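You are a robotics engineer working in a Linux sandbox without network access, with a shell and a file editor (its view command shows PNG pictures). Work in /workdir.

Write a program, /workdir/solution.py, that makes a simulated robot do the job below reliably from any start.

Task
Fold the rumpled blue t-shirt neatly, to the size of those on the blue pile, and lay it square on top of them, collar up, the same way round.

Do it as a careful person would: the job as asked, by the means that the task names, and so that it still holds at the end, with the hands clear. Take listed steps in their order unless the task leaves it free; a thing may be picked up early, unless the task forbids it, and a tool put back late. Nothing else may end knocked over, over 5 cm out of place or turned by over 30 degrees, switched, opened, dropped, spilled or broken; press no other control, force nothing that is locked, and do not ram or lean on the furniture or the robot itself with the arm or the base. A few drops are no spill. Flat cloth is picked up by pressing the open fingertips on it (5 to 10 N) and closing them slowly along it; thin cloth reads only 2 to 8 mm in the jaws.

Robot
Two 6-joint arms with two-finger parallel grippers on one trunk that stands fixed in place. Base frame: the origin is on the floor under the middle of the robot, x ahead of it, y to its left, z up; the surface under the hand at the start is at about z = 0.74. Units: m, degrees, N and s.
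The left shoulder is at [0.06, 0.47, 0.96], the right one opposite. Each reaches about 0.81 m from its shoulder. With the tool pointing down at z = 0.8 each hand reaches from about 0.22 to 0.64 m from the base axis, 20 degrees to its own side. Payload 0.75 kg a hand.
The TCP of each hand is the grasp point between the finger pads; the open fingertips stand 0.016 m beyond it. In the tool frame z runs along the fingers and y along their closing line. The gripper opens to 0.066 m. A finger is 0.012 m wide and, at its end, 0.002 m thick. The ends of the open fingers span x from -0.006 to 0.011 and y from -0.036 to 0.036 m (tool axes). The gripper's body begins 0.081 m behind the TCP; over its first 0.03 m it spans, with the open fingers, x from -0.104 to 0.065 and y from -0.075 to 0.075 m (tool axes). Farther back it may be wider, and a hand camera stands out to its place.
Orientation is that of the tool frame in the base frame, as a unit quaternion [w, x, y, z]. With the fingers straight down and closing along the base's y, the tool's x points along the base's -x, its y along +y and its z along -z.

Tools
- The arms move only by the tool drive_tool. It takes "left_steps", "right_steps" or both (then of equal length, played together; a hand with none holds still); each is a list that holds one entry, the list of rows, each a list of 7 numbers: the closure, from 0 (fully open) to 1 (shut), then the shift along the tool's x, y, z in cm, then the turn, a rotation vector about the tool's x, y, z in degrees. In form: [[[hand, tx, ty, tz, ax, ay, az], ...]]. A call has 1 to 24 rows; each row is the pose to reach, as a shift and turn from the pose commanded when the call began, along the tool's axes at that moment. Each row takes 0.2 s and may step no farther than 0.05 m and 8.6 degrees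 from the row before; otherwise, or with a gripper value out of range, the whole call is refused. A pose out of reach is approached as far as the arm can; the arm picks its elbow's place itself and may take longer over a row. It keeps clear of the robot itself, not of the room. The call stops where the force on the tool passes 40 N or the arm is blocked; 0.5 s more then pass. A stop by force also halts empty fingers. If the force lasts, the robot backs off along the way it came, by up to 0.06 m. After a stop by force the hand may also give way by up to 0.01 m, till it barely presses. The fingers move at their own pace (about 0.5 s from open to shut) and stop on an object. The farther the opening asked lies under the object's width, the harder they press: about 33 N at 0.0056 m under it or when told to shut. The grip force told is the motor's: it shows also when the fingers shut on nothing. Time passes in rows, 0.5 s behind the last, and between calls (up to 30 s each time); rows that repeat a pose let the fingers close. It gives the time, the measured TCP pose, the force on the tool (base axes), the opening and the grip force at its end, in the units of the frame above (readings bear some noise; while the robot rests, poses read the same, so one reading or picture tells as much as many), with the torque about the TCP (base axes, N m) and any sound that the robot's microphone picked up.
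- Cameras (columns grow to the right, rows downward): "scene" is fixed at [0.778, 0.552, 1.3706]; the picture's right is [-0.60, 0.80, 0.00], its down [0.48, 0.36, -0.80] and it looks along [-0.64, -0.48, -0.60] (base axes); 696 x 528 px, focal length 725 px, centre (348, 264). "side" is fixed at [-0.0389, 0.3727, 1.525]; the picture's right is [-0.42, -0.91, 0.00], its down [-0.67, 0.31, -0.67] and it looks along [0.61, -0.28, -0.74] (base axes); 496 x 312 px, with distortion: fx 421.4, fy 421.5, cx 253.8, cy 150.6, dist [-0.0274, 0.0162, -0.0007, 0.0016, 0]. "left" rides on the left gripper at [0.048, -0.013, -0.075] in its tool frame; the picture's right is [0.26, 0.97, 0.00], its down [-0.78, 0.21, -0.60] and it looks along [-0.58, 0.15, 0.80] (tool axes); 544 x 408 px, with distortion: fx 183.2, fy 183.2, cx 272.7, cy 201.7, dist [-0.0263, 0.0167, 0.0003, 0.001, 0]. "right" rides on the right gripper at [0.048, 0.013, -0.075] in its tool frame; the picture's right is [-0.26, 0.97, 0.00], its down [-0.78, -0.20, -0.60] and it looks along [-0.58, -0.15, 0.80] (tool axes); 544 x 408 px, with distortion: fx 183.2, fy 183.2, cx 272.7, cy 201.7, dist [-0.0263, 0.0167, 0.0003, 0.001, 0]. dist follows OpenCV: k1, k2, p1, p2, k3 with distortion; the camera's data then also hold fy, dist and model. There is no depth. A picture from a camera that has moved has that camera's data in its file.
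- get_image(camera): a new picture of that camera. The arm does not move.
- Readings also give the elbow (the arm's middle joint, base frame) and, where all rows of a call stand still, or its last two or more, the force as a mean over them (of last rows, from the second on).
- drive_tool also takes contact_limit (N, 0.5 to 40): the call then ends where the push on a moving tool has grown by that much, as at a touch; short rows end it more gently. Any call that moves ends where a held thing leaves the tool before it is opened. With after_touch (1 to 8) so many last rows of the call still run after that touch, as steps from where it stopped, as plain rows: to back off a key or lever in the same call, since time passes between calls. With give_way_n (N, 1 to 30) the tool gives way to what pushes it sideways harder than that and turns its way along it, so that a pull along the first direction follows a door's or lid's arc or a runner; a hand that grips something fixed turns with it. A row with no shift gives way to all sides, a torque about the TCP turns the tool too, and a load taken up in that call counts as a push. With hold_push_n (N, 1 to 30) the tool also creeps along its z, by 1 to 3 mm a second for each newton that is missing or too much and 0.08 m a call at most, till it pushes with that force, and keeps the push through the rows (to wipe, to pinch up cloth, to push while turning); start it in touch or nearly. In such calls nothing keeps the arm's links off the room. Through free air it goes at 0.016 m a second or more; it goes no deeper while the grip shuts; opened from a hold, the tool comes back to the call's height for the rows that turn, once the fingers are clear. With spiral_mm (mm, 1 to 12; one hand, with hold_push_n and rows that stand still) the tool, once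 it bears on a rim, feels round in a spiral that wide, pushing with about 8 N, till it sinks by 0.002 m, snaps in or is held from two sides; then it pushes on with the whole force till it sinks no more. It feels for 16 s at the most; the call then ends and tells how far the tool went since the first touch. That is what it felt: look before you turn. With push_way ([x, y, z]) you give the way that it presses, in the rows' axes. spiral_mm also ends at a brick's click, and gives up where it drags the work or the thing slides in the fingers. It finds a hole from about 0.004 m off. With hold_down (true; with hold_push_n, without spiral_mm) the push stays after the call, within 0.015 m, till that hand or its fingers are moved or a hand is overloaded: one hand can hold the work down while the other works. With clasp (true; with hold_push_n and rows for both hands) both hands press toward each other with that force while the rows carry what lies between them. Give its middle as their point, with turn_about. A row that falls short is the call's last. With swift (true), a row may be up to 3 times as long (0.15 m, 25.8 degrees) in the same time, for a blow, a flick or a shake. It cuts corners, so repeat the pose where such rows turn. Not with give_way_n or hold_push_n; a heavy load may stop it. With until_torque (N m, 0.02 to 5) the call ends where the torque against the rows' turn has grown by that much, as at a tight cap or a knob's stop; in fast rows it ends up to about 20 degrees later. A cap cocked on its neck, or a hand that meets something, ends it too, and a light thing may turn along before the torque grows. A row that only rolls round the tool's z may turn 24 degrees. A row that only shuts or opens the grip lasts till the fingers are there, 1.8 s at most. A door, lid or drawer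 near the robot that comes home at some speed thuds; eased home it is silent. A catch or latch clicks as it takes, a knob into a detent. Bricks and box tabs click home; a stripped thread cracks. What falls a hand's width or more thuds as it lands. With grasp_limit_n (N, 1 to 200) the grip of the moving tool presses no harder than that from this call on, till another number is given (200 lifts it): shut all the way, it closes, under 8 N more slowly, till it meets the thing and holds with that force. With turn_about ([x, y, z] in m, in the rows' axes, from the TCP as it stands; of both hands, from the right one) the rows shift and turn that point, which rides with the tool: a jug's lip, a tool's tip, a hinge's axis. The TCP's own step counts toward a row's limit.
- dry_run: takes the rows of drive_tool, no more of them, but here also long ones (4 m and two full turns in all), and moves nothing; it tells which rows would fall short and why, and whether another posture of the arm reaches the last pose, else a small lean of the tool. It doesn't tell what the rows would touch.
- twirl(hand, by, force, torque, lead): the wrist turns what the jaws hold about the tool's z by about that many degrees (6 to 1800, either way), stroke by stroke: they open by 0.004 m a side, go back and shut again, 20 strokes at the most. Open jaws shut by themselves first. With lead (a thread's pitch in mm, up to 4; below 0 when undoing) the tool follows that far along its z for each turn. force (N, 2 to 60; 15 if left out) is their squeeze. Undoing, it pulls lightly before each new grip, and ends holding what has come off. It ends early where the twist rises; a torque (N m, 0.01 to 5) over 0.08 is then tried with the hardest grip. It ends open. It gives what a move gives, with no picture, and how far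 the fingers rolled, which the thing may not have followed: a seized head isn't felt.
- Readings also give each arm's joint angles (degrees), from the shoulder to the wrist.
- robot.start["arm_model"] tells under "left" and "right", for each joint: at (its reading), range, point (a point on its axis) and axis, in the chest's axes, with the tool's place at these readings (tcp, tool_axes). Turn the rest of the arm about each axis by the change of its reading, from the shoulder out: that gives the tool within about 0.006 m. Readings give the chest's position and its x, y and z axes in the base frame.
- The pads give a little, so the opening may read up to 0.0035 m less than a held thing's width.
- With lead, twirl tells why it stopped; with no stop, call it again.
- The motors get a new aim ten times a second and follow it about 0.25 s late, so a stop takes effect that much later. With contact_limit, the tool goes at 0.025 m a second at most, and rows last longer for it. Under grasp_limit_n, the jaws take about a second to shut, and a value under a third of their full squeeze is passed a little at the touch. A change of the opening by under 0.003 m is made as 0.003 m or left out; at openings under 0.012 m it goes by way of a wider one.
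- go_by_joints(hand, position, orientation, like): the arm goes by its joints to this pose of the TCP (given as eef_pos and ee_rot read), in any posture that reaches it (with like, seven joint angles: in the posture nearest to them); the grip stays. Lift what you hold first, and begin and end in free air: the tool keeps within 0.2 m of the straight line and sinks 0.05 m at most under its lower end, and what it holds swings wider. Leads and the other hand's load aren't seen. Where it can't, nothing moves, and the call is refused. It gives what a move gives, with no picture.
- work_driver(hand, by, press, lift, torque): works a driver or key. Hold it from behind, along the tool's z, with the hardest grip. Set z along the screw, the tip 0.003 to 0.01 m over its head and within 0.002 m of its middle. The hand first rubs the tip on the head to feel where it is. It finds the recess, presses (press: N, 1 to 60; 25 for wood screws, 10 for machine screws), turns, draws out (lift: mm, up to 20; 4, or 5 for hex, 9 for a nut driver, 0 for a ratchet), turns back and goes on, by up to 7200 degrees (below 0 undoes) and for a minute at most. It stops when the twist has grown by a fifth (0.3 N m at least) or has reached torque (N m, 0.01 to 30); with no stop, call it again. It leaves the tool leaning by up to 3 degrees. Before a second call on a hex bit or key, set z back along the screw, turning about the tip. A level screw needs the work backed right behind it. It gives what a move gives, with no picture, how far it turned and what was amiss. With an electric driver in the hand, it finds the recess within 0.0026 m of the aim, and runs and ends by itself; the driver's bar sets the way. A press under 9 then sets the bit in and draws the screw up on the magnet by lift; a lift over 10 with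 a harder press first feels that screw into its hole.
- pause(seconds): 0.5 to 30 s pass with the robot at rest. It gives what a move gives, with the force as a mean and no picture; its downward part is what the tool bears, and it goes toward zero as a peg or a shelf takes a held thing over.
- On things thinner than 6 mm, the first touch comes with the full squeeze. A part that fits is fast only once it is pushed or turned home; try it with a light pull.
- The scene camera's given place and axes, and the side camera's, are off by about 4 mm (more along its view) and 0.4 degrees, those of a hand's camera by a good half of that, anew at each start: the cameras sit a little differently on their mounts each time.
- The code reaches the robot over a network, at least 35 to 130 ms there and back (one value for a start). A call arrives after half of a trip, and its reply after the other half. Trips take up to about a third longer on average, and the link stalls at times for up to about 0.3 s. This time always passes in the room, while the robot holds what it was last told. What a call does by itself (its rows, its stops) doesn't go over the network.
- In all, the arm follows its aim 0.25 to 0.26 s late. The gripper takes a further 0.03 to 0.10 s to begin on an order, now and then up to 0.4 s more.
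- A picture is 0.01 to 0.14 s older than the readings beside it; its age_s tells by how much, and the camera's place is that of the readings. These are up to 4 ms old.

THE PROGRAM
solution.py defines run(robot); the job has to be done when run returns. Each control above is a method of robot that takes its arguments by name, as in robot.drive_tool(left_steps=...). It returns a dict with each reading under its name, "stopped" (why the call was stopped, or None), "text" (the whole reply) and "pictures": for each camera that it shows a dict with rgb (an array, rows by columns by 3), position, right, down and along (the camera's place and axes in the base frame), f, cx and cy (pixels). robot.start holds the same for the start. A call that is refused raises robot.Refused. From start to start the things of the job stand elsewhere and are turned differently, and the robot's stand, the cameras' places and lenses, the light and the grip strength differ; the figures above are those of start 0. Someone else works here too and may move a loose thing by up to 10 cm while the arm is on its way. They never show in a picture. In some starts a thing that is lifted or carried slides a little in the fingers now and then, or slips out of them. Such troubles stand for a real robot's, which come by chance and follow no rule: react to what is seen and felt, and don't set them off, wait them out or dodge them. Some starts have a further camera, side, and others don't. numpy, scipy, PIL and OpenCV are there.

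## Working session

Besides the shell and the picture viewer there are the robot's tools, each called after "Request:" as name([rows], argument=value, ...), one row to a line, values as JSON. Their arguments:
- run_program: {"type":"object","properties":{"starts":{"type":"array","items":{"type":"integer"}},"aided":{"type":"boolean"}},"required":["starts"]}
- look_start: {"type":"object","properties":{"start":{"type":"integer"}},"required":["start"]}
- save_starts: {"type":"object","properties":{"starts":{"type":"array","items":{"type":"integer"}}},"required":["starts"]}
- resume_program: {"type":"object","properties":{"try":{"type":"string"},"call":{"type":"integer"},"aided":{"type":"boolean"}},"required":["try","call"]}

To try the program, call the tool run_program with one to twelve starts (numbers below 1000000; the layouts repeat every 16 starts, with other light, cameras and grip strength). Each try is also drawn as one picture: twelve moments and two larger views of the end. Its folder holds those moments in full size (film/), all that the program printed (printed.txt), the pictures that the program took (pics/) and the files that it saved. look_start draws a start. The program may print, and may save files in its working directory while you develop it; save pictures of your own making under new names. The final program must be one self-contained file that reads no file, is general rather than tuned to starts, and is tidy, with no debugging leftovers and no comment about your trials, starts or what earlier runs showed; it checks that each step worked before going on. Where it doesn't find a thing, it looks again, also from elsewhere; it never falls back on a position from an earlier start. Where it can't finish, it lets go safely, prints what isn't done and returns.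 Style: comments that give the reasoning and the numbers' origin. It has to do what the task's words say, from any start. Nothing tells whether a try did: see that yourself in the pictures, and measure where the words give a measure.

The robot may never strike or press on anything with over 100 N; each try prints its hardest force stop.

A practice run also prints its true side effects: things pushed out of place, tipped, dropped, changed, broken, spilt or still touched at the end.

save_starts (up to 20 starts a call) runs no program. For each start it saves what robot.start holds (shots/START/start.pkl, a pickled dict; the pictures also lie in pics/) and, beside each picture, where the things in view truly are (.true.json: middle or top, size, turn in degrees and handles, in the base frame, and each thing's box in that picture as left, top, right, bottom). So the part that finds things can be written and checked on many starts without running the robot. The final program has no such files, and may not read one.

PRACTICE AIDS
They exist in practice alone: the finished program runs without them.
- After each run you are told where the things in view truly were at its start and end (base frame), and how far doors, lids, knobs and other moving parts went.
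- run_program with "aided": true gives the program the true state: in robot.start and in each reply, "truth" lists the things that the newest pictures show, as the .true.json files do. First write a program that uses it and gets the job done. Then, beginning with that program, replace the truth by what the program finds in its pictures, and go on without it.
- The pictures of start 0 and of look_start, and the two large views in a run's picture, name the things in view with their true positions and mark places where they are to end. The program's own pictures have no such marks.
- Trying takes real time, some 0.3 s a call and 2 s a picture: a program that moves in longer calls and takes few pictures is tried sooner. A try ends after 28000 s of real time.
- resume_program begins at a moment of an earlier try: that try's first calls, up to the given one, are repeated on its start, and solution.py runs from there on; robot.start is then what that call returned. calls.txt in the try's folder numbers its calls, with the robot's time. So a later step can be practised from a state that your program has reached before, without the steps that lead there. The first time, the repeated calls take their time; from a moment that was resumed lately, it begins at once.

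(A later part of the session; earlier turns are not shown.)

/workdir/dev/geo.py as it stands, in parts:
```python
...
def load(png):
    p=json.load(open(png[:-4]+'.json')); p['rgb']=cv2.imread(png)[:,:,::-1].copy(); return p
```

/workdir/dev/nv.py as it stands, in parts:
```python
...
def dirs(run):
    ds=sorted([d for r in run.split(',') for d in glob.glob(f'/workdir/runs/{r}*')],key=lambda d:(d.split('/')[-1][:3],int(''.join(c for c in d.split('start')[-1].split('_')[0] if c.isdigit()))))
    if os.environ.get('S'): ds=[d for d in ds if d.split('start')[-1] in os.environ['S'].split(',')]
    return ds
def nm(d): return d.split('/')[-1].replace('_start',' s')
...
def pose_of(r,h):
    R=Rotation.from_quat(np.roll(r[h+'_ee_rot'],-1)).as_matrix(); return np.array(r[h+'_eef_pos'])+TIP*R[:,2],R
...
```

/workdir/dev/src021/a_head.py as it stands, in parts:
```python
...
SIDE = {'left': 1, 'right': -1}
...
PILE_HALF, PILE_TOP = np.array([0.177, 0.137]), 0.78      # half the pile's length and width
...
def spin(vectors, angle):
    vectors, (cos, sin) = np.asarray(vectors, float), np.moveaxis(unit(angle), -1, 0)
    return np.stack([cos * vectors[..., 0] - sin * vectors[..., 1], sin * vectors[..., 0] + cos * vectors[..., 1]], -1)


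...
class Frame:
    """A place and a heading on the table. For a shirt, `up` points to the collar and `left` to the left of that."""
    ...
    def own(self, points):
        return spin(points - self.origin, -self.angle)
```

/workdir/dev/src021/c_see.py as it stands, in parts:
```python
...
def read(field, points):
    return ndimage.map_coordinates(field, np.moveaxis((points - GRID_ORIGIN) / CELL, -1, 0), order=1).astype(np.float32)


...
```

```bash
cd /workdir && cat dev/t17.py dev/t14.py; cat > dev/t20.py <<'EOF'
exec(open('/workdir/dev/nv.py').read())
import re
np.set_printoptions(precision=0,suppress=True,linewidth=250,legacy='1.25')
# the lay's grips in the pack's frame, and the hands along the lay in the pile's frame
for d in dirs(sys.argv[1]):
    t=open(d+'/dbg.txt').read(); m=re.search(r'laid on \[ *(\S+) +(\S+) *\] (\S+)\n\[(\d+)',t)
    if not m: continue
    cx,cy,a,n=map(float,m.groups()); pile=Frame([cx,cy],a)
    pre=t[:m.start()]; pk=re.findall(r'pack foot \[ *(\S+) +(\S+) *\] (\S+) .*collar \[ *(\S+) +(\S+) *\] (\S+)',pre)[-1]; pk=list(map(float,pk)); f=Frame(pk[:2],pk[2])
    sp=re.findall(r'pinch (\w+) \[ *(\S+) +(\S+) *\] shift \[ *(\S+) +(\S+) *\]',pre)[-2:]
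    lg=pickle.load(open(d+'/log.pkl','rb')); lay=[x for x in lg if x[0]<n and x[1]=='lay_on_pile']; n0=lay[0][0]
    sh=[x for x in lg if x[0]<n0 and x[1]=='shut'][-2:]
    print(nm(d),re.findall(r'\nspan (.*)',t)[-1])
    for (h,x,y,sx,sy),s in zip(sp,sh):
        b=[x for x in lg if x[0]<s[0] and 'left_eef_pos' in x[2] and x[1]=='pinch'][-1]
        print('   ',h[0],'spot',1000*f.own(np.array([x,y],float)),'shift',1000*spin(np.array([sx,sy],float),-f.angle),'before',1000*f.own(pose_of(b[2],h)[0][:2]),'shut',1000*f.own(pose_of(s[2],h)[0][:2]),'w',s[2][h+'_gripper_width'],lay[-1][2][h+'_gripper_width'])
    for x in lay[-9:]:
        l,r=(pose_of(x[2],h)[0] for h in SIDE)
        if os.environ.get('V'): print('      L',1000*np.r_[pile.own(l[:2]),l[2]-PILE_TOP],'R',1000*np.r_[pile.own(r[:2]),r[2]-PILE_TOP],'span %.0f'%(1000*np.linalg.norm(l-r)),'dz %.0f'%(1000*(r[2]-l[2])))
EOF
V=1 python dev/t20.py 021
```

```text
exec(open('/workdir/dev/nv.py').read())
ims=[]
for d in dirs(sys.argv[1]):
    for cam in sys.argv[2].split(','):
        its=[it for k,g in events(d) if k=='lay_on_pile' for it in g if it[0]==cam]
        for i in map(int,sys.argv[3].split(',')):
            if len(its)>i:
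                im=load(its[i][1])['rgb'].copy(); f=450/im.shape[1]; im=cv2.resize(im,None,fx=f,fy=f,interpolation=cv2.INTER_AREA); cv2.putText(im,nm(d)+' '+cam,(3,14),0,0.5,(255,0,0),1); ims.append(im)
sheet(ims,4)
exec(open('/workdir/dev/nv.py').read())
import re
np.set_printoptions(precision=0,suppress=True,linewidth=250,legacy='1.25')
for d in dirs(sys.argv[1]):
    lg=pickle.load(open(d+'/log.pkl','rb')); t=open(d+'/dbg.txt').read()
    rows=[x for x in lg if x[1]==sys.argv[2]]
    o=[]
    for x in rows[:10]:
        a={h:x[3][h][0] for h in SIDE}; m={h:pose_of(x[2],h)[0] for h in SIDE}
        u=a['left']-a['right']; n=np.linalg.norm(u); u/=n
        if min(a[h][2] for h in SIDE)>0.8 and n>0.3: o.append('%3.0f:%+3.0f(%+3.0f)'%(1000*n,1000*((m['left']-m['right'])@u-n),(np.array(x[2]['right_contact_force'])-x[2]['left_contact_force'])@u/2))
    print(nm(d),re.findall(r' out (0\S+)',t)[:1],*o,'w',rows[-1][2]['left_gripper_width'],rows[-1][2]['right_gripper_width'])
021 s608 0.304 L 0.319 hem 0.039 hangs 3
    r spot [ 301. -112.] shift [-2. -1.] before [ 301. -109.] shut [ 301. -105.] w 0.0076 0.003
    l spot [   9. -132.] shift [-1.  2.] before [   7. -129.] shut [  12. -129.] w 0.0036 0.0034
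      L [-163.  -99.  524.] R [136. -91. 533.] span 299 dz 9
      L [-163.  -92.  491.] R [137. -87. 504.] span 300 dz 13
      L [-169.   -0.  414.] R [137.   8. 412.] span 306 dz -3
      L [-170.   78.  340.] R [136.  81. 332.] span 306 dz -8
      L [-167.  155.  249.] R [137. 159. 254.] span 305 dz 5
      L [-170.  114.  190.] R [132. 117. 167.] span 303 dz -23
      L [-168.   25.   96.] R [135.  27. 107.] span 303 dz 10
      L [-168.  -65.   49.] R [138. -60.  56.] span 306 dz 7
      L [-167. -122.   27.] R [ 136. -118.   29.] span 303 dz 1
021 s609 0.32 L 0.345 hem 0.016 hangs 1
    r spot [ 327. -113.] shift [-5.  2.] before [ 322. -111.] shut [ 319. -103.] w 0.004 0.005
    l spot [   7. -131.] shift [ 3. -3.] before [   9. -134.] shut [  15. -137.] w 0.0033 0.0036
      L [-156. -101.  521.] R [151. -92. 537.] span 307 dz 16
      L [-157.  -97.  493.] R [152. -83. 505.] span 310 dz 13
      L [-160.   -5.  409.] R [152.   5. 409.] span 312 dz -1
      L [-162.   75.  335.] R [152.  85. 336.] span 313 dz 2
      L [-159.  149.  254.] R [153. 159. 253.] span 312 dz -2
      L [-168.  118.  189.] R [149. 123. 189.] span 317 dz -0
      L [-164.   24.  106.] R [159.  25.  85.] span 324 dz -21
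      L [-162.  -62.   57.] R [164. -63.  52.] span 327 dz -5
      L [-162. -116.   30.] R [ 159. -116.   28.] span 321 dz -2
021 s610 0.307 L 0.333 hem 0.045 hangs 2
    r spot [ 309. -133.] shift [-2. -1.] before [ 308. -133.] shut [ 309. -127.] w 0.004 0.004
    l spot [   9. -154.] shift [4. 6.] before [  12. -148.] shut [  18. -149.] w 0.004 0.0036
      L [-155.  -99.  521.] R [143. -89. 533.] span 298 dz 13
      L [-155.  -93.  490.] R [143. -85. 506.] span 299 dz 17
      L [-160.   -3.  413.] R [145.   5. 409.] span 305 dz -3
      L [-162.   77.  334.] R [143.  86. 334.] span 305 dz -1
      L [-158.  152.  255.] R [144. 155. 252.] span 301 dz -2
      L [-166.  116.  181.] R [142. 121. 168.] span 308 dz -13
      L [-163.   27.  110.] R [151.  27. 106.] span 314 dz -4
      L [-162.  -63.   51.] R [150. -62.  55.] span 311 dz 4
      L [-161. -119.   25.] R [ 148. -116.   28.] span 309 dz 3
021 s611 0.321 L 0.341 hem 0.033 hangs 1
    r spot [ 322. -127.] shift [ 4. -0.] before [ 327. -126.] shut [ 327. -118.] w 0.0039 0.0031
    l spot [   8. -146.] shift [9. 6.] before [  16. -141.] shut [  21. -143.] w 0.0028 0.0025
      L [-157.  -97.  525.] R [159. -94. 537.] span 316 dz 13
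      L [-159.  -91.  498.] R [159. -87. 506.] span 318 dz 8
      L [-162.   -1.  408.] R [159.   7. 410.] span 321 dz 2
      L [-161.   79.  332.] R [159.  83. 334.] span 320 dz 3
      L [-171.  154.  255.] R [151. 158. 252.] span 323 dz -3
      L [-165.  114.  189.] R [156. 119. 170.] span 321 dz -19
      L [-164.   23.   98.] R [160.  27. 105.] span 324 dz 6
      L [-162.  -65.   51.] R [159. -61.  55.] span 321 dz 4
      L [-160. -123.   29.] R [ 159. -116.   29.] span 319 dz 0
021 s612 0.318 L 0.339 hem 0.009 hangs 3
    r spot [ 322. -115.] shift [-5. -9.] before [ 317. -123.] shut [ 315. -117.] w 0.0036 0.0034
    l spot [   7. -134.] shift [ 3. -1.] before [   6. -134.] shut [  12. -136.] w 0.0034 0.0032
      L [-155.  -99.  524.] R [155. -89. 533.] span 310 dz 9
      L [-152.  -92.  483.] R [156. -85. 506.] span 309 dz 23
      L [-164.   -3.  422.] R [154.   5. 410.] span 318 dz -12
      L [-163.   78.  336.] R [156.  87. 337.] span 319 dz 2
      L [-161.  154.  254.] R [155. 160. 250.] span 316 dz -4
      L [-165.  117.  190.] R [153. 120. 176.] span 318 dz -14
      L [-161.   23.   99.] R [159.  25.  95.] span 320 dz -5
      L [-161.  -62.   52.] R [159. -60.  55.] span 320 dz 3
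      L [-160. -118.   27.] R [ 157. -113.   27.] span 317 dz 0
021 s613 0.319 L 0.34 hem 0.013 hangs 1
    r spot [ 327. -102.] shift [-11.   6.] before [313. -87.] shut [313. -87.] w 0.0041 0.004
    l spot [   5. -120.] shift [4. 1.] before [   8. -117.] shut [  10. -118.] w 0.0022 0.0022
      L [-156.  -98.  525.] R [157. -92. 536.] span 313 dz 11
      L [-156.  -92.  493.] R [159. -84. 505.] span 315 dz 12
      L [-162.   -2.  416.] R [155.   5. 410.] span 317 dz -6
      L [-163.   79.  334.] R [157.  82. 335.] span 320 dz 1
      L [-162.  154.  252.] R [158. 156. 251.] span 320 dz -2
      L [-164.  116.  189.] R [157. 122. 192.] span 321 dz 3
      L [-163.   25.   98.] R [157.  25.  81.] span 320 dz -17
      L [-161.  -64.   49.] R [159. -59.  55.] span 320 dz 5
      L [-159. -122.   29.] R [ 158. -116.   31.] span 317 dz 1
021 s614 0.305 L 0.345 hem 0.014 hangs 1
    r spot [ 327. -112.] shift [-5. 13.] before [322. -99.] shut [316. -93.] w 0.0036 0.0036
    l spot [   8. -132.] shift [13. -1.] before [  22. -133.] shut [  29. -134.] w 0.005 0.004
      L [-158.  -97.  525.] R [143. -89. 532.] span 301 dz 7
      L [-158.  -92.  493.] R [142. -85. 505.] span 301 dz 12
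      L [-165.   -1.  413.] R [142.   5. 410.] span 306 dz -3
      L [-165.   79.  335.] R [140.  82. 334.] span 305 dz -1
      L [-165.  152.  252.] R [141. 158. 254.] span 306 dz 2
      L [-166.  117.  189.] R [140. 120. 167.] span 307 dz -22
      L [-164.   24.   98.] R [145.  27. 108.] span 309 dz 10
      L [-162.  -65.   55.] R [142. -62.  56.] span 304 dz 1
      L [-165. -120.   25.] R [ 141. -115.   30.] span 307 dz 5
021 s615 0.312 L 0.348 hem 0.016 hangs 1
    r spot [ 324. -130.] shift [-2.  6.] before [ 324. -125.] shut [ 318. -119.] w 0.003 0.003
    l spot [   9. -150.] shift [ 8. -4.] before [  18. -154.] shut [  23. -158.] w 0.0059 0.003
      L [-164.  -98.  523.] R [142. -93. 537.] span 307 dz 14
      L [-162.  -92.  497.] R [147. -84. 503.] span 308 dz 6
      L [-164.   -1.  407.] R [148.   4. 412.] span 311 dz 6
      L [-165.   80.  335.] R [146.  85. 333.] span 311 dz -1
      L [-167.  149.  254.] R [145. 158. 252.] span 312 dz -2
      L [-167.  118.  190.] R [145. 119. 189.] span 312 dz -1
      L [-168.   24.   99.] R [148.  27.  84.] span 316 dz -15
      L [-165.  -63.   52.] R [149. -62.  54.] span 313 dz 2
      L [-164. -120.   29.] R [ 147. -114.   29.] span 311 dz -0
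021 s617 0.301 L 0.325 hem 0.032 hangs 2
    r spot [ 307. -113.] shift [-6. -2.] before [ 301. -116.] shut [ 303. -108.] w 0.0048 0.0048
    l spot [   9. -132.] shift [ 3. -1.] before [  11. -133.] shut [  17. -137.] w 0.0043 0.0037
      L [-157. -100.  522.] R [134. -88. 533.] span 292 dz 11
      L [-160.  -94.  496.] R [135. -85. 506.] span 295 dz 10
      L [-166.   -2.  409.] R [133.   6. 410.] span 299 dz 1
      L [-164.   78.  335.] R [134.  83. 334.] span 298 dz -1
      L [-165.  149.  254.] R [135. 157. 254.] span 300 dz 1
      L [-168.  118.  188.] R [134. 121. 176.] span 302 dz -12
      L [-168.   26.   99.] R [140.  27.  97.] span 308 dz -2
      L [-165.  -63.   51.] R [140. -62.  55.] span 305 dz 4
      L [-164. -120.   31.] R [ 136. -114.   30.] span 300 dz -1
021 s622 0.317 L 0.346 hem 0.03 hangs 1
    r spot [ 321. -131.] shift [8. 1.] before [ 331. -126.] shut [ 329. -120.] w 0.0056 0.0052
    l spot [   6. -152.] shift [14.  1.] before [  21. -151.] shut [  28. -153.] w 0.0059 0.003
      L [-156. -101.  520.] R [148. -92. 537.] span 304 dz 17
      L [-156.  -94.  491.] R [150. -84. 507.] span 307 dz 17
      L [-164.   -3.  411.] R [148.   5. 407.] span 313 dz -3
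      L [-163.   76.  334.] R [150.  84. 335.] span 313 dz 0
      L [-162.  150.  255.] R [150. 160. 254.] span 313 dz -2
      L [-168.  119.  192.] R [149. 124. 189.] span 317 dz -4
      L [-164.   25.   99.] R [159.  24.  83.] span 323 dz -16
      L [-164.  -61.   56.] R [161. -63.  54.] span 326 dz -2
      L [-168. -117.   20.] R [ 155. -114.   28.] span 323 dz 8
```

```bash
cd /workdir && cat > dev/t21.py <<'EOF'
exec(open('/workdir/dev/nv.py').read())
import re
np.set_printoptions(precision=0,suppress=True,linewidth=250,legacy='1.25')
# truth along the lay and afterwards, in the true pile's frame
for d in dirs(sys.argv[1]):
    t=open(d+'/dbg.txt').read(); m=re.search(r'laid on \[ *(\S+) +(\S+) *\] (\S+)\n\[(\d+)',t)
    if not m: continue
    cx,cy,a,n=map(float,m.groups())
    lg=pickle.load(open(d+'/log.pkl','rb')); lay=[x for x in lg if x[0]<n and x[1]=='lay_on_pile']; n0=lay[2][0]
    print(nm(d),re.findall(r'\nspan (.*)',t)[-1]); last=None; g=None
    for x in lg:
        if x[0]<n0 or not x[2].get('truth'): continue
        tr=x[2]['truth']; s=[y for y in tr if y['name']=='blue t-shirt']; b=sorted([y for y in tr if y['name'].startswith('folded')],key=lambda y:-y['centre'][2])
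        if b and (g is None or b[0]['centre'][2]>0.76):
            b=b[0]; ref=g.angle if g else a; g=Frame(b['centre'][:2],b['yaw']+90-180*round((b['yaw']+90-ref)/180))
        if not s or g is None: continue
        s=s[0]; key=(tuple(np.round(s['neck'],3)),round(g.angle))
        if key==last: continue
        last=key
        if os.environ.get('K'): print(s); os.environ['K']=''
        print('   %3d %s'%(x[0],'*' if x[0]>n else ' '),'ang %4.0f'%g.angle,'neck',1000*np.r_[g.own(np.array(s['neck'][:2])),s['neck'][2]-0.78],'corners',*[1000*c for c in sorted(g.own(np.array(s['corners'])[:,:2]),key=lambda p:np.arctan2(p[1],p[0]))],s['top_z'],s.get('size'))
EOF
K=1 python dev/t21.py 021
```

```text
021 s608 0.304 L 0.319 hem 0.039 hangs 3
{'name': 'blue t-shirt', 'centre': [0.479, 0.142, 0.752], 'corners': [[0.426, 0.406, 0.753], [0.26, -0.021, 0.775], [0.566, -0.125, 0.754], [0.74, 0.28, 0.756]], 'top_z': 0.806, 'own_corners': [[0.736, 0.271, 0.747], [0.567, -0.122, 0.742], [0.42, -0.122, 0.741], [0.577, 0.379, 0.741]], 'lies_open': 0.5, 'neck': [0.624, 0.087, 0.746]}
   182   ang  -77 neck [-375.  286.  -34.] corners [-352.  -93.] [-182.  182.] [-537.  442.] [-731.  165.] 0.806 None
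   183   ang  -77 neck [-225.  171.  351.] corners [-414.  -48.] [-141.  144.] [-182.  185.] [-467.    2.] 1.294 None
   184   ang  -77 neck [-224.  171.  351.] corners [-414.  -47.] [-141.  145.] [-182.  185.] [-466.    4.] 1.294 None
   185   ang  -77 neck [-225.  172.  351.] corners [-415.  -46.] [-142.  147.] [-181.  184.] [-467.    5.] 1.294 None
   186   ang  -77 neck [103. -67. 381.] corners [-190.  -57.] [-169. -127.] [ 166. -134.] [145. -65.] 1.319 None
   187   ang  -77 neck [102. -62. 382.] corners [-192.  -57.] [-169. -126.] [ 167. -125.] [159. -77.] 1.319 None
   191   ang  -77 neck [105. -61. 354.] corners [-186.  -51.] [-171. -117.] [ 169. -116.] [146. -64.] 1.294 None
   192   ang  -77 neck [ 99.  32. 272.] corners [-181.  -19.] [166. -20.] [144.  28.] [-209.   42.] 1.208 None
   193   ang  -77 neck [ 98.  33. 272.] corners [-181.  -18.] [166. -23.] [144.  28.] [-210.   42.] 1.208 None
   195   ang  -77 neck [ 96. 105. 195.] corners [-113.  -55.] [163.  55.] [ 89. 136.] [-222.   91.] 1.134 None
   196   ang  -77 neck [100. 184. 114.] corners [-113.  -54.] [136.  42.] [143. 180.] [-203.  179.] 1.048 None
   197   ang  -77 neck [100. 184. 113.] corners [-113.  -54.] [136.  42.] [143. 180.] [-203.  178.] 1.047 None
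   199   ang  -77 neck [100. 185. 113.] corners [-113.  -54.] [136.  42.] [145. 180.] [-205.  176.] 1.047 None
   201   ang  -77 neck [ 98. 142.  37.] corners [-113.  -54.] [135.  43.] [133. 183.] [-216.  172.] 0.986 None
   202   ang  -77 neck [104. 131.  20.] corners [-112.  -55.] [164. -13.] [142. 171.] [-216.  173.] 0.903 None
   203   ang  -77 neck [106.  79.  17.] corners [-181.  -80.] [157. -76.] [144. 158.] [-213.  157.] 0.848 None
   204   ang  -77 neck [105.  30.  13.] corners [-178. -135.] [ 157. -119.] [147. 138.] [-215.  132.] 0.825 None
   205   ang  -77 neck [105.  30.  12.] corners [-178. -135.] [ 157. -120.] [147. 138.] [-215.  132.] 0.825 None
   207   ang  -77 neck [105.  30.  13.] corners [-177. -136.] [ 157. -120.] [147. 138.] [-205.  142.] 0.825 None
   208   ang  -77 neck [106.  31.   9.] corners [-185. -133.] [ 156. -132.] [147. 138.] [-206.  142.] 0.824 None
   218 * ang  -40 neck [105.  32.   8.] corners [-185. -132.] [ 157. -129.] [146. 138.] [-216.  135.] 0.823 None
   219 * ang  -40 neck [106.  33.   8.] corners [-185. -133.] [ 158. -130.] [146. 138.] [-215.  133.] 0.823 None
   226 * ang  -29 neck [105.  32.   8.] corners [-186. -132.] [ 156. -131.] [146. 137.] [-216.  134.] 0.823 None
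   234 * ang  -15 neck [104.  32.   8.] corners [-188. -130.] [ 155. -130.] [146. 138.] [-216.  136.] 0.823 None
   242 * ang    6 neck [104.  31.   8.] corners [-185. -135.] [ 158. -130.] [144. 138.] [-219.  130.] 0.821 None
   243 * ang    6 neck [104.  32.   8.] corners [-185. -136.] [ 158. -129.] [144. 138.] [-208.  139.] 0.823 None
021 s609 0.32 L 0.345 hem 0.016 hangs 1
   146   ang  -80 neck [-330.  267.  -33.] corners [-320. -125.] [-166.  153.] [-526.  397.] [-710.  137.] 0.808 None
   147   ang  -80 neck [-168.  152.  410.] corners [-430.  -23.] [-362. -121.] [-189.  176.] [-126.   92.] 1.3 None
   148   ang  -80 neck [-168.  151.  411.] corners [-432.  -20.] [-362. -121.] [-190.  175.] [-124.   87.] 1.302 None
   149   ang  -80 neck [-169.  150.  412.] corners [-433.  -19.] [-363. -120.] [-193.  172.] [-122.   84.] 1.303 None
   150   ang  -80 neck [168. -66. 438.] corners [-170.  -66.] [-137. -157.] [ 181. -137.] [166. -36.] 1.332 None
   151   ang  -80 neck [168. -64. 438.] corners [-170.  -66.] [-137. -157.] [ 181. -130.] [167. -32.] 1.332 None
   155   ang  -80 neck [163. -48. 405.] corners [-172.  -64.] [-140. -153.] [ 174. -122.] [163. -23.] 1.303 None
   156   ang  -80 neck [158.  36. 304.] corners [-144.  -56.] [171. -31.] [155.  66.] [-160.   56.] 1.208 None
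   157   ang  -80 neck [158.  38. 304.] corners [-145.  -56.] [171. -31.] [154.  68.] [-160.   54.] 1.208 None
   158   ang  -80 neck [157.  38. 304.] corners [-145.  -57.] [171. -32.] [152.  69.] [-162.   50.] 1.208 None
   159   ang  -80 neck [154. 116. 233.] corners [151.  31.] [148. 144.] [-179.  104.] [-146.   29.] 1.135 None
   160   ang  -80 neck [156. 189. 152.] corners [149.  33.] [159. 204.] [-179.  180.] [-103.   13.] 1.05 None
   161   ang  -80 neck [156. 189. 151.] corners [149.  33.] [160. 203.] [-179.  180.] [-103.   13.] 1.05 None
   163   ang  -80 neck [155. 188. 151.] corners [149.  33.] [159. 204.] [-179.  180.] [-103.   13.] 1.05 None
   165   ang  -80 neck [151. 159.  92.] corners [147.  33.] [139. 201.] [-170.  190.] [-103.   13.] 0.989 None
   166   ang  -80 neck [161. 104.  19.] corners [-160.   -8.] [170.  -3.] [159. 182.] [-167.  181.] 0.895 None
   167   ang  -80 neck [172.  35.  12.] corners [-170.  -74.] [176. -90.] [165. 148.] [-159.  155.] 0.849 None
   168   ang  -80 neck [174. -17.   7.] corners [-171. -127.] [ 175. -150.] [164. 122.] [-161.  133.] 0.821 None
   171   ang  -80 neck [173. -18.   7.] corners [-172. -128.] [ 175. -151.] [165. 121.] [-161.  133.] 0.82 None
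   172   ang  -80 neck [158. -27.   7.] corners [-176. -131.] [ 140. -165.] [165. 116.] [-161.  141.] 0.818 None
   182 * ang  -59 neck [160. -25.   7.] corners [-171. -137.] [ 145. -164.] [164. 118.] [-162.  138.] 0.818 None
   183 * ang  -59 neck [161. -24.   7.] corners [-171. -137.] [ 146. -163.] [164. 118.] [-162.  137.] 0.818 None
   190 * ang  -52 neck [160. -24.   7.] corners [-171. -136.] [ 146. -164.] [164. 118.] [-162.  139.] 0.818 None
   198 * ang  -43 neck [161. -21.   7.] corners [-172. -137.] [ 142. -163.] [163. 121.] [-164.  139.] 0.818 None
   199 * ang  -43 neck [160. -20.   7.] corners [-170. -137.] [ 144. -161.] [163. 121.] [-164.  139.] 0.818 None
   206 * ang  -15 neck [160. -19.   7.] corners [-170. -138.] [ 146. -158.] [163. 122.] [-165.  138.] 0.818 None
   214 * ang    4 neck [160. -18.   7.] corners [-169. -143.] [ 148. -160.] [160. 123.] [-168.  134.] 0.817 None
021 s610 0.307 L 0.333 hem 0.045 hangs 2
   156   ang  -81 neck [-362.  273.  -34.] corners [-337. -101.] [-225.  212.] [-625.  402.] [-749.  124.] 0.808 None
   157   ang  -81 neck [-237.  166.  422.] corners [-449.   -5.] [-372.  -98.] [-160.  141.] [-273.  180.] 1.304 None
   158   ang  -81 neck [-238.  165.  422.] corners [-445.   -8.] [-372.  -98.] [-159.  141.] [-262.  177.] 1.304 None
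   159   ang  -81 neck [-239.  164.  422.] corners [-442.  -14.] [-373.  -97.] [-159.  141.] [-278.  176.] 1.304 None
   160   ang  -81 neck [127. -46. 438.] corners [-160.  -50.] [-144. -159.] [ 163. -121.] [128. -18.] 1.323 None
   161   ang  -81 neck [123. -42. 441.] corners [-162.  -52.] [-144. -160.] [ 163. -121.] [112. -11.] 1.324 None
   162   ang  -81 neck [122. -42. 442.] corners [-162.  -51.] [-144. -160.] [ 163. -122.] [111. -10.] 1.324 None
   165   ang  -81 neck [126. -38. 412.] corners [-158.  -45.] [-144. -153.] [ 154. -128.] [116.  -7.] 1.298 None
   166   ang  -81 neck [131.  42. 309.] corners [-149.  -54.] [139. -50.] [129.  73.] [-181.   50.] 1.212 None
   167   ang  -81 neck [130.  43. 309.] corners [-149.  -55.] [151. -40.] [127.  75.] [-182.   49.] 1.212 None
   168   ang  -81 neck [131.  43. 309.] corners [-150.  -56.] [139. -51.] [127.  74.] [-183.   43.] 1.212 None
   169   ang  -81 neck [127. 122. 233.] corners [154.  51.] [120. 151.] [-196.   80.] [-132.    8.] 1.136 None
   170   ang  -81 neck [125. 193. 153.] corners [108.   5.] [127. 217.] [-190.  159.] [-132.    9.] 1.059 None
   171   ang  -81 neck [126. 193. 152.] corners [108.   5.] [130. 214.] [-190.  158.] [-140.   14.] 1.059 None
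   172   ang  -81 neck [125. 193. 153.] corners [108.   5.] [128. 216.] [-190.  158.] [-132.    8.] 1.059 None
   173   ang  -81 neck [125. 194. 153.] corners [108.   5.] [128. 217.] [-190.  158.] [-132.    8.] 1.059 None
   174   ang  -81 neck [126. 193. 153.] corners [108.   5.] [130. 214.] [-190.  158.] [-140.   14.] 1.059 None
   175   ang  -81 neck [139. 159.  69.] corners [107.   5.] [141. 199.] [-191.  181.] [-190.   56.] 0.983 None
   176   ang  -81 neck [147. 111.  33.] corners [-152.  -16.] [166.  -2.] [147. 178.] [-189.  166.] 0.91 None
   177   ang  -81 neck [153.  43.  16.] corners [-163.  -82.] [160. -86.] [132. 153.] [-186.  147.] 0.848 None
   178   ang  -81 neck [154.  -7.   7.] corners [-161. -139.] [ 179. -118.] [119. 141.] [-181.  125.] 0.834 None
   182   ang  -81 neck [156.  -4.   6.] corners [-141. -154.] [ 186. -126.] [119. 141.] [-181.  120.] 0.833 None
   192 * ang  -42 neck [158.  -4.   6.] corners [-143. -153.] [ 184. -130.] [120. 140.] [-179.  123.] 0.832 None
   200 * ang  -32 neck [158.  -3.   6.] corners [-142. -154.] [ 185. -128.] [118. 142.] [-182.  121.] 0.832 None
   201 * ang  -32 neck [158.  -2.   6.] corners [-142. -155.] [ 185. -127.] [117. 143.] [-183.  121.] 0.832 None
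   208 * ang  -13 neck [159.  -2.   6.] corners [-142. -154.] [ 185. -130.] [119. 142.] [-181.  122.] 0.831 None
   209 * ang  -13 neck [158.  -1.   6.] corners [-142. -154.] [ 185. -129.] [118. 143.] [-181.  122.] 0.832 None
   216 * ang    3 neck [158.  -2.   6.] corners [-140. -158.] [ 187. -129.] [117. 142.] [-184.  118.] 0.831 None
   217 * ang    4 neck [158.  -4.   6.] corners [-142. -155.] [ 184. -132.] [118. 141.] [-182.  121.] 0.831 None
021 s611 0.321 L 0.341 hem 0.033 hangs 1
   138   ang  -83 neck [-376.  262.  -25.] corners [-322. -113.] [-584.  394.] [-183.   30.] [-741.  101.] 0.805 None
   139   ang  -83 neck [-201.  154.  368.] corners [-416.  -44.] [-363. -108.] [-121.  159.] [-225.  178.] 1.301 None
   140   ang  -83 neck [-200.  152.  367.] corners [-417.  -43.] [-364. -106.] [-118.  149.] [-226.  174.] 1.301 None
   141   ang  -83 neck [-200.  151.  367.] corners [-417.  -45.] [-364. -106.] [-117.  148.] [-225.  174.] 1.301 None
   142   ang  -83 neck [151. -73. 385.] corners [-154.  -86.] [-128. -149.] [ 223. -116.] [ 221. -100.] 1.342 None
   143   ang  -83 neck [149. -70. 386.] corners [-154.  -86.] [-128. -147.] [ 221. -102.] [218. -85.] 1.343 None
   147   ang  -83 neck [147. -65. 353.] corners [-156.  -80.] [-129. -140.] [ 214. -104.] [212. -85.] 1.312 None
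   148   ang  -83 neck [146.  28. 259.] corners [-130.  -49.] [180. -37.] [198.  22.] [-146.   28.] 1.218 None
   149   ang  -83 neck [146.  29. 259.] corners [-130.  -51.] [180. -37.] [199.  22.] [-146.   29.] 1.218 None
   150   ang  -83 neck [146.  28. 259.] corners [-130.  -53.] [180. -37.] [199.  20.] [-146.   28.] 1.218 None
   151   ang  -83 neck [145. 103. 184.] corners [196.  48.] [195. 106.] [-150.   99.] [-149.    5.] 1.143 None
   152   ang  -83 neck [140. 179. 107.] corners [197.  50.] [194. 168.] [-165.  161.] [-149.    5.] 1.061 None
   153   ang  -83 neck [140. 177. 107.] corners [197.  50.] [193. 163.] [-165.  161.] [-149.    5.] 1.061 None
   155   ang  -83 neck [140. 178. 107.] corners [197.  50.] [134. 204.] [-165.  161.] [-149.    5.] 1.061 None
   157   ang  -83 neck [143. 156.  29.] corners [196.  53.] [191. 181.] [-178.  157.] [-149.    5.] 0.98 None
   158   ang  -83 neck [145. 135.  12.] corners [180. -18.] [191. 180.] [-175.  161.] [-158.    4.] 0.913 None
   159   ang  -83 neck [151.  76.  20.] corners [-157.  -78.] [ 180. -109.] [192. 151.] [-166.  147.] 0.861 None
   160   ang  -83 neck [161.   8.  12.] corners [-159. -131.] [ 182. -174.] [176. 131.] [-145.  122.] 0.827 None
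   161   ang  -83 neck [161.   7.  12.] corners [-160. -130.] [ 183. -175.] [177. 131.] [-144.  120.] 0.827 None
   162   ang  -83 neck [161.   7.  11.] corners [-160. -130.] [ 183. -175.] [177. 131.] [-144.  120.] 0.827 None
   163   ang  -83 neck [161.   7.  12.] corners [-160. -130.] [ 183. -175.] [177. 131.] [-144.  120.] 0.827 None
   164   ang  -83 neck [159.  11.   8.] corners [-161. -128.] [ 169. -178.] [185. 124.] [-145.  122.] 0.825 None
   174 * ang  -52 neck [161.  13.   6.] corners [-159. -130.] [ 167. -176.] [185. 127.] [-145.  121.] 0.824 None
   182 * ang  -35 neck [161.  13.   7.] corners [-159. -131.] [ 161. -173.] [186. 127.] [-145.  120.] 0.823 None
   190 * ang  -28 neck [161.  12.   7.] corners [-158. -131.] [ 149. -186.] [185. 127.] [-145.  120.] 0.823 None
   198 * ang  -24 neck [160.  13.   8.] corners [-159. -131.] [ 161. -174.] [185. 127.] [-147.  119.] 0.823 None
   199 * ang  -24 neck [160.  13.   7.] corners [-159. -131.] [ 161. -174.] [184. 128.] [-148.  119.] 0.823 None
   206 * ang  -13 neck [160.  14.   7.] corners [-160. -131.] [ 153. -182.] [184. 129.] [-148.  120.] 0.823 None
   214 * ang    1 neck [159.  12.   7.] corners [-158. -133.] [ 154. -172.] [183. 127.] [-148.  118.] 0.823 None
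021 s612 0.318 L 0.339 hem 0.009 hangs 3
   191   ang  -75 neck [-350.  310.  -32.] corners [-375.  -86.] [-173.  163.] [-525.  458.] [-726.  205.] 0.809 None
   192   ang  -75 neck [-162.  179.  394.] corners [-380.  -57.] [-154.  202.] [-135.  140.] [-444.   38.] 1.292 None
   193   ang  -75 neck [-163.  177.  394.] corners [-379.  -56.] [-155.  199.] [-137.  140.] [-445.   35.] 1.292 None
   194   ang  -75 neck [-162.  177.  394.] corners [-379.  -56.] [-153.  198.] [-134.  134.] [-444.   36.] 1.292 None
   195   ang  -75 neck [161. -74. 416.] corners [-150.  -35.] [-142. -149.] [ 172. -131.] [177. -57.] 1.328 None
   196   ang  -75 neck [161. -73. 417.] corners [-152.  -30.] [-142. -150.] [ 173. -131.] [178. -56.] 1.328 None
   199   ang  -75 neck [161. -72. 417.] corners [-152.  -31.] [-142. -150.] [ 173. -131.] [177. -55.] 1.329 None
   200   ang  -75 neck [165. -68. 386.] corners [-139.  -30.] [-136. -145.] [ 178. -129.] [184. -51.] 1.303 None
   201   ang  -75 neck [148.  20. 287.] corners [-149.  -51.] [163. -40.] [174.  26.] [-182.   54.] 1.207 None
   202   ang  -75 neck [149.  21. 286.] corners [-150.  -53.] [163. -43.] [174.  26.] [-183.   54.] 1.207 None
   203   ang  -75 neck [149.  21. 287.] corners [-149.  -55.] [163. -44.] [174.  26.] [-184.   52.] 1.207 None
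   204   ang  -75 neck [154. 100. 215.] corners [170.  44.] [178. 105.] [-171.  114.] [-151.   35.] 1.135 None
   205   ang  -75 neck [154. 175. 129.] corners [130.  23.] [178. 181.] [-169.  192.] [-152.   36.] 1.047 None
   206   ang  -75 neck [154. 173. 128.] corners [130.  23.] [179. 180.] [-168.  192.] [-152.   36.] 1.047 None
   207   ang  -75 neck [153. 173. 128.] corners [130.  23.] [178. 181.] [-168.  192.] [-152.   36.] 1.047 None
   208   ang  -75 neck [153. 174. 128.] corners [130.  23.] [178. 181.] [-168.  192.] [-152.   36.] 1.047 None
   210   ang  -75 neck [149. 138.  54.] corners [130.  37.] [159. 176.] [-170.  197.] [-152.   35.] 0.979 None
< truncated lines 135-154 >
...corners [-153.  -50.] [171. -25.] [173.  57.] [-170.   15.] 1.21 None
   167   ang  -75 neck [163. 106. 230.] corners [166.  52.] [172. 132.] [-170.   95.] [-150.   33.] 1.135 None
   168   ang  -75 neck [165. 182. 147.] corners [172.  53.] [175. 203.] [-166.  171.] [-121.   30.] 1.05 None
   170   ang  -75 neck [165. 180. 147.] corners [173.  53.] [175. 202.] [-166.  172.] [-121.   30.] 1.05 None
   172   ang  -75 neck [165. 182. 147.] corners [172.  53.] [173. 203.] [-166.  171.] [-121.   30.] 1.05 None
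   173   ang  -75 neck [166. 159.  93.] corners [170.  51.] [166. 204.] [-155.  181.] [-121.   30.] 0.993 None
   174   ang  -75 neck [171.  96.  14.] corners [163.  -0.] [178. 174.] [-159.  167.] [-159.    1.] 0.882 None
   175   ang  -75 neck [176.  37.  22.] corners [-169.  -71.] [167. -85.] [188. 131.] [-149.  158.] 0.854 None
   176   ang  -75 neck [178. -23.  10.] corners [-168. -128.] [ 169. -148.] [190. 107.] [-133.  133.] 0.825 None
   180   ang  -75 neck [180. -20.   9.] corners [-148. -136.] [ 168. -156.] [191. 108.] [-133.  133.] 0.821 None
   190 * ang  -42 neck [181. -19.   9.] corners [-147. -135.] [ 168. -153.] [191. 110.] [-133.  134.] 0.82 None
   198 * ang  -20 neck [181. -17.   9.] corners [-146. -138.] [ 169. -152.] [190. 111.] [-136.  127.] 0.821 None
   206 * ang  -13 neck [181. -17.   9.] corners [-145. -139.] [ 171. -151.] [189. 111.] [-136.  127.] 0.821 None
   214 * ang  -14 neck [182. -18.   9.] corners [-146. -138.] [ 171. -152.] [190. 110.] [-135.  128.] 0.821 None
   222 * ang   -3 neck [182. -15.   9.] corners [-144. -142.] [ 173. -150.] [188. 113.] [-137.  125.] 0.821 None
   223 * ang   -2 neck [182. -18.   9.] corners [-146. -139.] [ 171. -152.] [189. 111.] [-135.  126.] 0.821 None
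021 s614 0.305 L 0.345 hem 0.014 hangs 1
   138   ang  -77 neck [-328.  316.  -29.] corners [-335.  -79.] [-152.  186.] [-531.  450.] [-712.  184.] 0.808 None
   139   ang  -77 neck [-194.  190.  417.] corners [-372.  -68.] [-127.  127.] [-229.  207.] [-426.   16.] 1.296 None
   140   ang  -77 neck [-193.  189.  418.] corners [-372.  -67.] [-127.  127.] [-228.  205.] [-425.   16.] 1.297 None
   141   ang  -77 neck [-194.  188.  419.] corners [-371.  -66.] [-128.  133.] [-229.  204.] [-423.   14.] 1.297 None
   142   ang  -77 neck [126. -53. 435.] corners [-169.  -67.] [-167. -152.] [ 147. -131.] [118. -17.] 1.324 None
   143   ang  -77 neck [125. -50. 437.] corners [-171.  -63.] [-165. -152.] [ 147. -131.] [110. -13.] 1.324 None
   146   ang  -77 neck [125. -49. 437.] corners [-170.  -60.] [-165. -152.] [ 147. -131.] [109. -13.] 1.324 None
   147   ang  -77 neck [128. -51. 407.] corners [-169.  -65.] [-165. -147.] [ 149. -126.] [119. -15.] 1.3 None
   148   ang  -77 neck [131.  27. 311.] corners [-167.  -57.] [145. -35.] [130.  58.] [-185.   27.] 1.212 None
   150   ang  -77 neck [130.  27. 311.] corners [-169.  -59.] [145. -38.] [128.  59.] [-184.   24.] 1.212 None
   151   ang  -77 neck [130.  99. 235.] corners [142.  38.] [137. 123.] [-180.   96.] [-168.   22.] 1.136 None
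   152   ang  -77 neck [129. 181. 156.] corners [142.  63.] [131. 205.] [-179.  171.] [-141.   17.] 1.055 None
   153   ang  -77 neck [130. 179. 156.] corners [141.  63.] [131. 205.] [-179.  170.] [-133.   11.] 1.054 None
   155   ang  -77 neck [130. 180. 156.] corners [142.  63.] [131. 205.] [-179.  171.] [-141.   17.] 1.055 None
   157   ang  -77 neck [134. 149.  78.] corners [141.  60.] [132. 196.] [-190.  165.] [-141.   17.] 0.982 None
   158   ang  -77 neck [142. 100.  49.] corners [-165.  -22.] [141.  -2.] [137. 177.] [-186.  172.] 0.909 None
   159   ang  -77 neck [147.  22.  24.] corners [-180.  -72.] [140. -88.] [146. 134.] [-186.  151.] 0.853 None
   160   ang  -77 neck [149. -22.  13.] corners [-176. -129.] [ 142. -137.] [146. 106.] [-187.  126.] 0.828 None
   162   ang  -77 neck [149. -22.  14.] corners [-177. -130.] [ 141. -138.] [146. 106.] [-187.  126.] 0.828 None
   163   ang  -77 neck [149. -22.  13.] corners [-177. -130.] [ 141. -138.] [146. 106.] [-187.  126.] 0.828 None
   164   ang  -77 neck [147. -18.   9.] corners [-179. -131.] [ 139. -149.] [146. 107.] [-185.  130.] 0.824 None
   174 * ang  -40 neck [146. -18.   9.] corners [-179. -131.] [ 138. -148.] [146. 107.] [-185.  130.] 0.823 None
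   175 * ang  -40 neck [147. -18.   9.] corners [-179. -131.] [ 138. -148.] [146. 107.] [-185.  130.] 0.823 None
   182 * ang   -9 neck [147. -19.   8.] corners [-180. -132.] [ 138. -150.] [146. 105.] [-185.  132.] 0.821 None
021 s615 0.312 L 0.348 hem 0.016 hangs 1
   130   ang  -76 neck [-338.  284.  -32.] corners [-348. -109.] [-184.  175.] [-569.  423.] [-735.  164.] 0.808 None
   131   ang  -76 neck [-176.  150.  373.] corners [-463.  -25.] [-392.  -94.] [-180.  176.] [-149.  121.] 1.299 None
   133   ang  -76 neck [-176.  151.  373.] corners [-464.  -25.] [-393.  -94.] [-180.  177.] [-149.  120.] 1.299 None
   134   ang  -76 neck [151. -78. 410.] corners [-157.  -55.] [-156. -162.] [ 159. -129.] [166. -54.] 1.323 None
   135   ang  -76 neck [150. -73. 410.] corners [-160.  -57.] [-156. -162.] [ 160. -127.] [163. -45.] 1.323 None
   138   ang  -76 neck [150. -72. 410.] corners [-159.  -55.] [-156. -162.] [ 160. -127.] [163. -44.] 1.323 None
   139   ang  -76 neck [151. -68. 377.] corners [-174.  -56.] [-156. -157.] [ 164. -119.] [162. -39.] 1.292 None
   140   ang  -76 neck [150.  19. 289.] corners [-159.  -63.] [164. -34.] [161.  47.] [-178.   41.] 1.205 None
   142   ang  -76 neck [150.  20. 289.] corners [-160.  -64.] [163. -35.] [161.  47.] [-178.   45.] 1.205 None
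   143   ang  -76 neck [145.  97. 210.] corners [127.   5.] [155. 119.] [-178.  105.] [-165.   20.] 1.126 None
   144   ang  -76 neck [143. 178. 131.] corners [124.   8.] [151. 197.] [-187.  166.] [-128.    2.] 1.045 None
   145   ang  -76 neck [143. 179. 130.] corners [124.   8.] [150. 199.] [-188.  164.] [-128.    2.] 1.045 None
   146   ang  -76 neck [143. 178. 130.] corners [124.   9.] [150. 199.] [-188.  164.] [-128.    2.] 1.045 None
   147   ang  -76 neck [142. 178. 130.] corners [124.   9.] [149. 199.] [-188.  164.] [-128.    2.] 1.045 None
   148   ang  -76 neck [141. 178. 130.] corners [124.   9.] [147. 200.] [-188.  165.] [-128.    2.] 1.045 None
   149   ang  -76 neck [141. 151.  75.] corners [123.  10.] [145. 195.] [-183.  186.] [-186.   56.] 0.986 None
   150   ang  -76 neck [145. 117.  19.] corners [-174.  -27.] [157. -11.] [153. 185.] [-188.  173.] 0.89 None
   151   ang  -76 neck [152.  48.  23.] corners [-172.  -90.] [158. -89.] [136. 157.] [-180.  147.] 0.846 None
   152   ang  -76 neck [154.   3.  11.] corners [-170. -146.] [ 159. -135.] [142. 123.] [-180.  123.] 0.836 None
   153   ang  -76 neck [154.   2.  11.] corners [-170. -146.] [ 159. -136.] [142. 123.] [-180.  123.] 0.836 None
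   156   ang  -76 neck [155.   5.  10.] corners [-165. -146.] [ 160. -143.] [142. 123.] [-181.  123.] 0.833 None
   166 * ang  -47 neck [154.   5.   9.] corners [-165. -146.] [ 161. -142.] [141. 124.] [-181.  122.] 0.833 None
   167 * ang  -47 neck [154.   7.   9.] corners [-165. -146.] [ 161. -142.] [141. 124.] [-181.  122.] 0.833 None
   174 * ang  -35 neck [154.   4.   9.] corners [-167. -145.] [ 158. -144.] [141. 122.] [-181.  124.] 0.833 None
   182 * ang  -39 neck [153.   5.   9.] corners [-166. -146.] [ 159. -143.] [140. 124.] [-181.  124.] 0.833 None
   183 * ang  -39 neck [153.   6.   9.] corners [-166. -146.] [ 159. -143.] [140. 124.] [-181.  124.] 0.833 None
   190 * ang   -5 neck [153.   4.   9.] corners [-167. -145.] [ 159. -144.] [141. 123.] [-180.  124.] 0.833 None
   198 * ang    2 neck [152.   5.   9.] corners [-166. -146.] [ 159. -144.] [140. 123.] [-181.  123.] 0.833 None
021 s617 0.301 L 0.325 hem 0.032 hangs 2
   164   ang  -78 neck [-356.  284.  -34.] corners [-337.  -95.] [-163.  159.] [-511.  440.] [-717.  164.] 0.811 None
   165   ang  -78 neck [-170.  167.  399.] corners [-364.  -78.] [-151.  181.] [-117.  138.] [-451.   36.] 1.304 None
   166   ang  -78 neck [-168.  168.  401.] corners [-364.  -77.] [-151.  185.] [-112.  136.] [-446.   34.] 1.304 None
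   167   ang  -78 neck [-168.  167.  401.] corners [-365.  -77.] [-116.  145.] [-151.  183.] [-444.   30.] 1.304 None
   168   ang  -78 neck [133. -69. 421.] corners [-165.  -22.] [-162. -150.] [ 148. -134.] [155. -69.] 1.328 None
   169   ang  -78 neck [132. -70. 423.] corners [-165.  -23.] [-162. -151.] [ 148. -134.] [154. -66.] 1.33 None
   171   ang  -78 neck [132. -70. 424.] corners [-165.  -21.] [-162. -151.] [ 149. -133.] [154. -66.] 1.331 None
   173   ang  -78 neck [132. -67. 395.] corners [-166.  -18.] [-163. -145.] [ 148. -130.] [156. -67.] 1.305 None
   174   ang  -78 neck [123.  26. 295.] corners [-166.  -55.] [145. -40.] [151.  25.] [-183.   73.] 1.211 None
   175   ang  -78 neck [124.  25. 295.] corners [-166.  -57.] [146. -39.] [151.  25.] [-182.   69.] 1.211 None
   176   ang  -78 neck [123.  23. 295.] corners [-166.  -57.] [145. -38.] [150.  24.] [-181.   69.] 1.211 None
   177   ang  -78 neck [123. 103. 220.] corners [146.  42.] [151. 103.] [-196.  122.] [-166.   27.] 1.136 None
   178   ang  -78 neck [124. 177. 141.] corners [141.  59.] [151. 178.] [-184.  189.] [-158.   45.] 1.055 None
   179   ang  -78 neck [125. 177. 141.] corners [141.  59.] [151. 178.] [-184.  189.] [-158.   45.] 1.055 None
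   180   ang  -78 neck [123. 176. 141.] corners [141.  59.] [151. 178.] [-184.  189.] [-158.   45.] 1.055 None
   183   ang  -78 neck [120. 135.  62.] corners [141.  61.] [149. 173.] [-183.  188.] [-176.   63.] 0.988 None
   184   ang  -78 neck [125. 111.  22.] corners [-162.  -35.] [149.  -4.] [153. 169.] [-180.  192.] 0.899 None
   185   ang  -78 neck [132.  42.  13.] corners [-178.  -87.] [147. -89.] [159. 145.] [-174.  174.] 0.854 None
   186   ang  -78 neck [132. -10.   5.] corners [-170. -150.] [ 148. -145.] [155. 119.] [-189.  140.] 0.83 None
   190   ang  -78 neck [130.  -9.   5.] corners [-171. -151.] [ 145. -156.] [155. 119.] [-189.  143.] 0.83 None
   200 * ang  -41 neck [129.  -6.   5.] corners [-172. -152.] [ 144. -155.] [154. 123.] [-192.  143.] 0.828 None
   201 * ang  -41 neck [129.  -5.   5.] corners [-172. -152.] [ 144. -155.] [154. 123.] [-192.  143.] 0.828 None
   208 * ang  -33 neck [129.  -7.   5.] corners [-172. -150.] [ 143. -155.] [155. 122.] [-191.  144.] 0.828 None
   215 * ang  -32 neck [126.  -2.   5.] corners [-173. -150.] [ 143. -154.] [155. 123.] [-185.  155.] 0.829 None
   216 * ang    3 neck [126.   1.   5.] corners [-170. -151.] [ 146. -151.] [154. 123.] [-185.  156.] 0.829 None
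   217 * ang    4 neck [126.  -2.   5.] corners [-173. -150.] [ 144. -153.] [155. 120.] [-185.  156.] 0.828 None
   224 * ang    9 neck [127.   1.   5.] corners [-170. -151.] [ 148. -150.] [154. 124.] [-186.  155.] 0.828 None
   225 * ang    9 neck [127.   1.   5.] corners [-170. -152.] [ 148. -152.] [154. 123.] [-187.  154.] 0.828 None
   232 * ang    8 neck [126.   0.   5.] corners [-169. -153.] [ 147. -152.] [154. 124.] [-187.  154.] 0.828 None
   233 * ang    8 neck [126.   0.   5.] corners [-170. -152.] [ 147. -152.] [155. 124.] [-186.  154.] 0.828 None
021 s622 0.317 L 0.346 hem 0.03 hangs 1
   136   ang  -77 neck [-302.  295.  -33.] corners [-318.  -85.] [-157.  201.] [-534.  440.] [-702.  170.] 0.804 None
   137   ang  -77 neck [-204.  178.  417.] corners [-382.  -83.] [-120.  120.] [-230.  197.] [-428.   16.] 1.299 None
   138   ang  -77 neck [-203.  177.  417.] corners [-382.  -83.] [-122.  122.] [-230.  197.] [-428.   16.] 1.3 None
   140   ang  -77 neck [142. -55. 444.] corners [-129.  -17.] [-162. -138.] [ 171. -153.] [146. -26.] 1.328 None
   141   ang  -77 neck [140. -53. 445.] corners [-132.  -22.] [-161. -138.] [ 172. -152.] [137. -21.] 1.328 None
   143   ang  -77 neck [140. -52. 445.] corners [-131.  -18.] [-161. -138.] [ 173. -151.] [137. -20.] 1.328 None
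   145   ang  -77 neck [142. -47. 413.] corners [-133.  -20.] [-160. -130.] [ 175. -142.] [141. -17.] 1.3 None
   146   ang  -77 neck [142.  35. 311.] corners [-167.  -37.] [169. -50.] [148.  64.] [-149.   78.] 1.209 None
   147   ang  -77 neck [142.  34. 310.] corners [-167.  -38.] [169. -49.] [150.  63.] [-149.   76.] 1.209 None
   148   ang  -77 neck [143.  34. 310.] corners [-167.  -39.] [170. -47.] [150.  62.] [-149.   73.] 1.209 None
   149   ang  -77 neck [145. 113. 237.] corners [171.  30.] [149. 142.] [-176.   92.] [-164.   42.] 1.133 None
   150   ang  -77 neck [150. 189. 158.] corners [147.  23.] [166. 200.] [-165.  178.] [-112.    9.] 1.056 None
   151   ang  -77 neck [150. 189. 157.] corners [147.  23.] [166. 200.] [-165.  178.] [-112.    9.] 1.055 None
   152   ang  -77 neck [150. 189. 156.] corners [147.  23.] [165. 201.] [-175.  167.] [-112.    9.] 1.055 None
   155   ang  -77 neck [152. 157.  95.] corners [147.  22.] [167. 188.] [-152.  200.] [-116.   13.] 0.992 None
   156   ang  -77 neck [165.  97.  22.] corners [-165.  -14.] [174. -30.] [173. 171.] [-150.  185.] 0.897 None
   157   ang  -77 neck [170.  22.  17.] corners [-173.  -76.] [ 173. -105.] [159. 150.] [-130.  163.] 0.854 None
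   158   ang  -77 neck [166. -25.   7.] corners [-176. -134.] [ 167. -152.] [161. 120.] [-133.  139.] 0.833 None
   159   ang  -77 neck [165. -26.   7.] corners [-176. -134.] [ 167. -152.] [161. 120.] [-133.  139.] 0.833 None
   162   ang  -77 neck [167. -23.   6.] corners [-164. -142.] [ 171. -157.] [161. 121.] [-133.  139.] 0.833 None
   172 * ang  -55 neck [171. -19.   6.] corners [-158. -144.] [ 175. -157.] [163. 124.] [-133.  136.] 0.833 None
   180 * ang  -19 neck [172. -17.   6.] corners [-157. -145.] [ 173. -153.] [162. 127.] [-135.  134.] 0.832 None
   181 * ang  -18 neck [171. -19.   6.] corners [-160. -142.] [ 171. -155.] [163. 125.] [-133.  138.] 0.832 None
   188 * ang  -19 neck [169. -21.   8.] corners [-157. -145.] [ 163. -161.] [164. 124.] [-134.  136.] 0.832 None
   189 * ang  -19 neck [170. -20.   7.] corners [-157. -145.] [ 166. -161.] [163. 125.] [-134.  136.] 0.832 None
   196 * ang  -19 neck [168. -23.   9.] corners [-159. -145.] [ 161. -164.] [164. 122.] [-134.  136.] 0.832 None
   197 * ang  -19 neck [168. -21.   7.] corners [-159. -145.] [ 163. -162.] [164. 123.] [-134.  136.] 0.832 None
   204 * ang  -20 neck [168. -22.   8.] corners [-158. -144.] [ 160. -166.] [163. 122.] [-135.  136.] 0.832 None
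   205 * ang  -20 neck [167. -21.   7.] corners [-158. -144.] [ 161. -161.] [163. 123.] [-135.  136.] 0.832 None
   212 * ang  -22 neck [167. -25.   9.] corners [-160. -143.] [ 161. -164.] [164. 120.] [-134.  137.] 0.832 None
   213 * ang  -22 neck [167. -24.   7.] corners [-160. -143.] [ 160. -163.] [164. 120.] [-133.  137.] 0.832 None
   219 * ang  -22 neck [167. -23.   6.] corners [-160. -143.] [ 160. -161.] [160. 125.] [-134.  138.] 0.832 None
   220 * ang   -3 neck [167. -23.   7.] corners [-157. -152.] [ 164. -160.] [157. 125.] [-138.  129.] 0.831 None
   221 * ang   -2 neck [167. -24.   7.] corners [-159. -150.] [ 162. -160.] [158. 125.] [-137.  131.] 0.83 None
```

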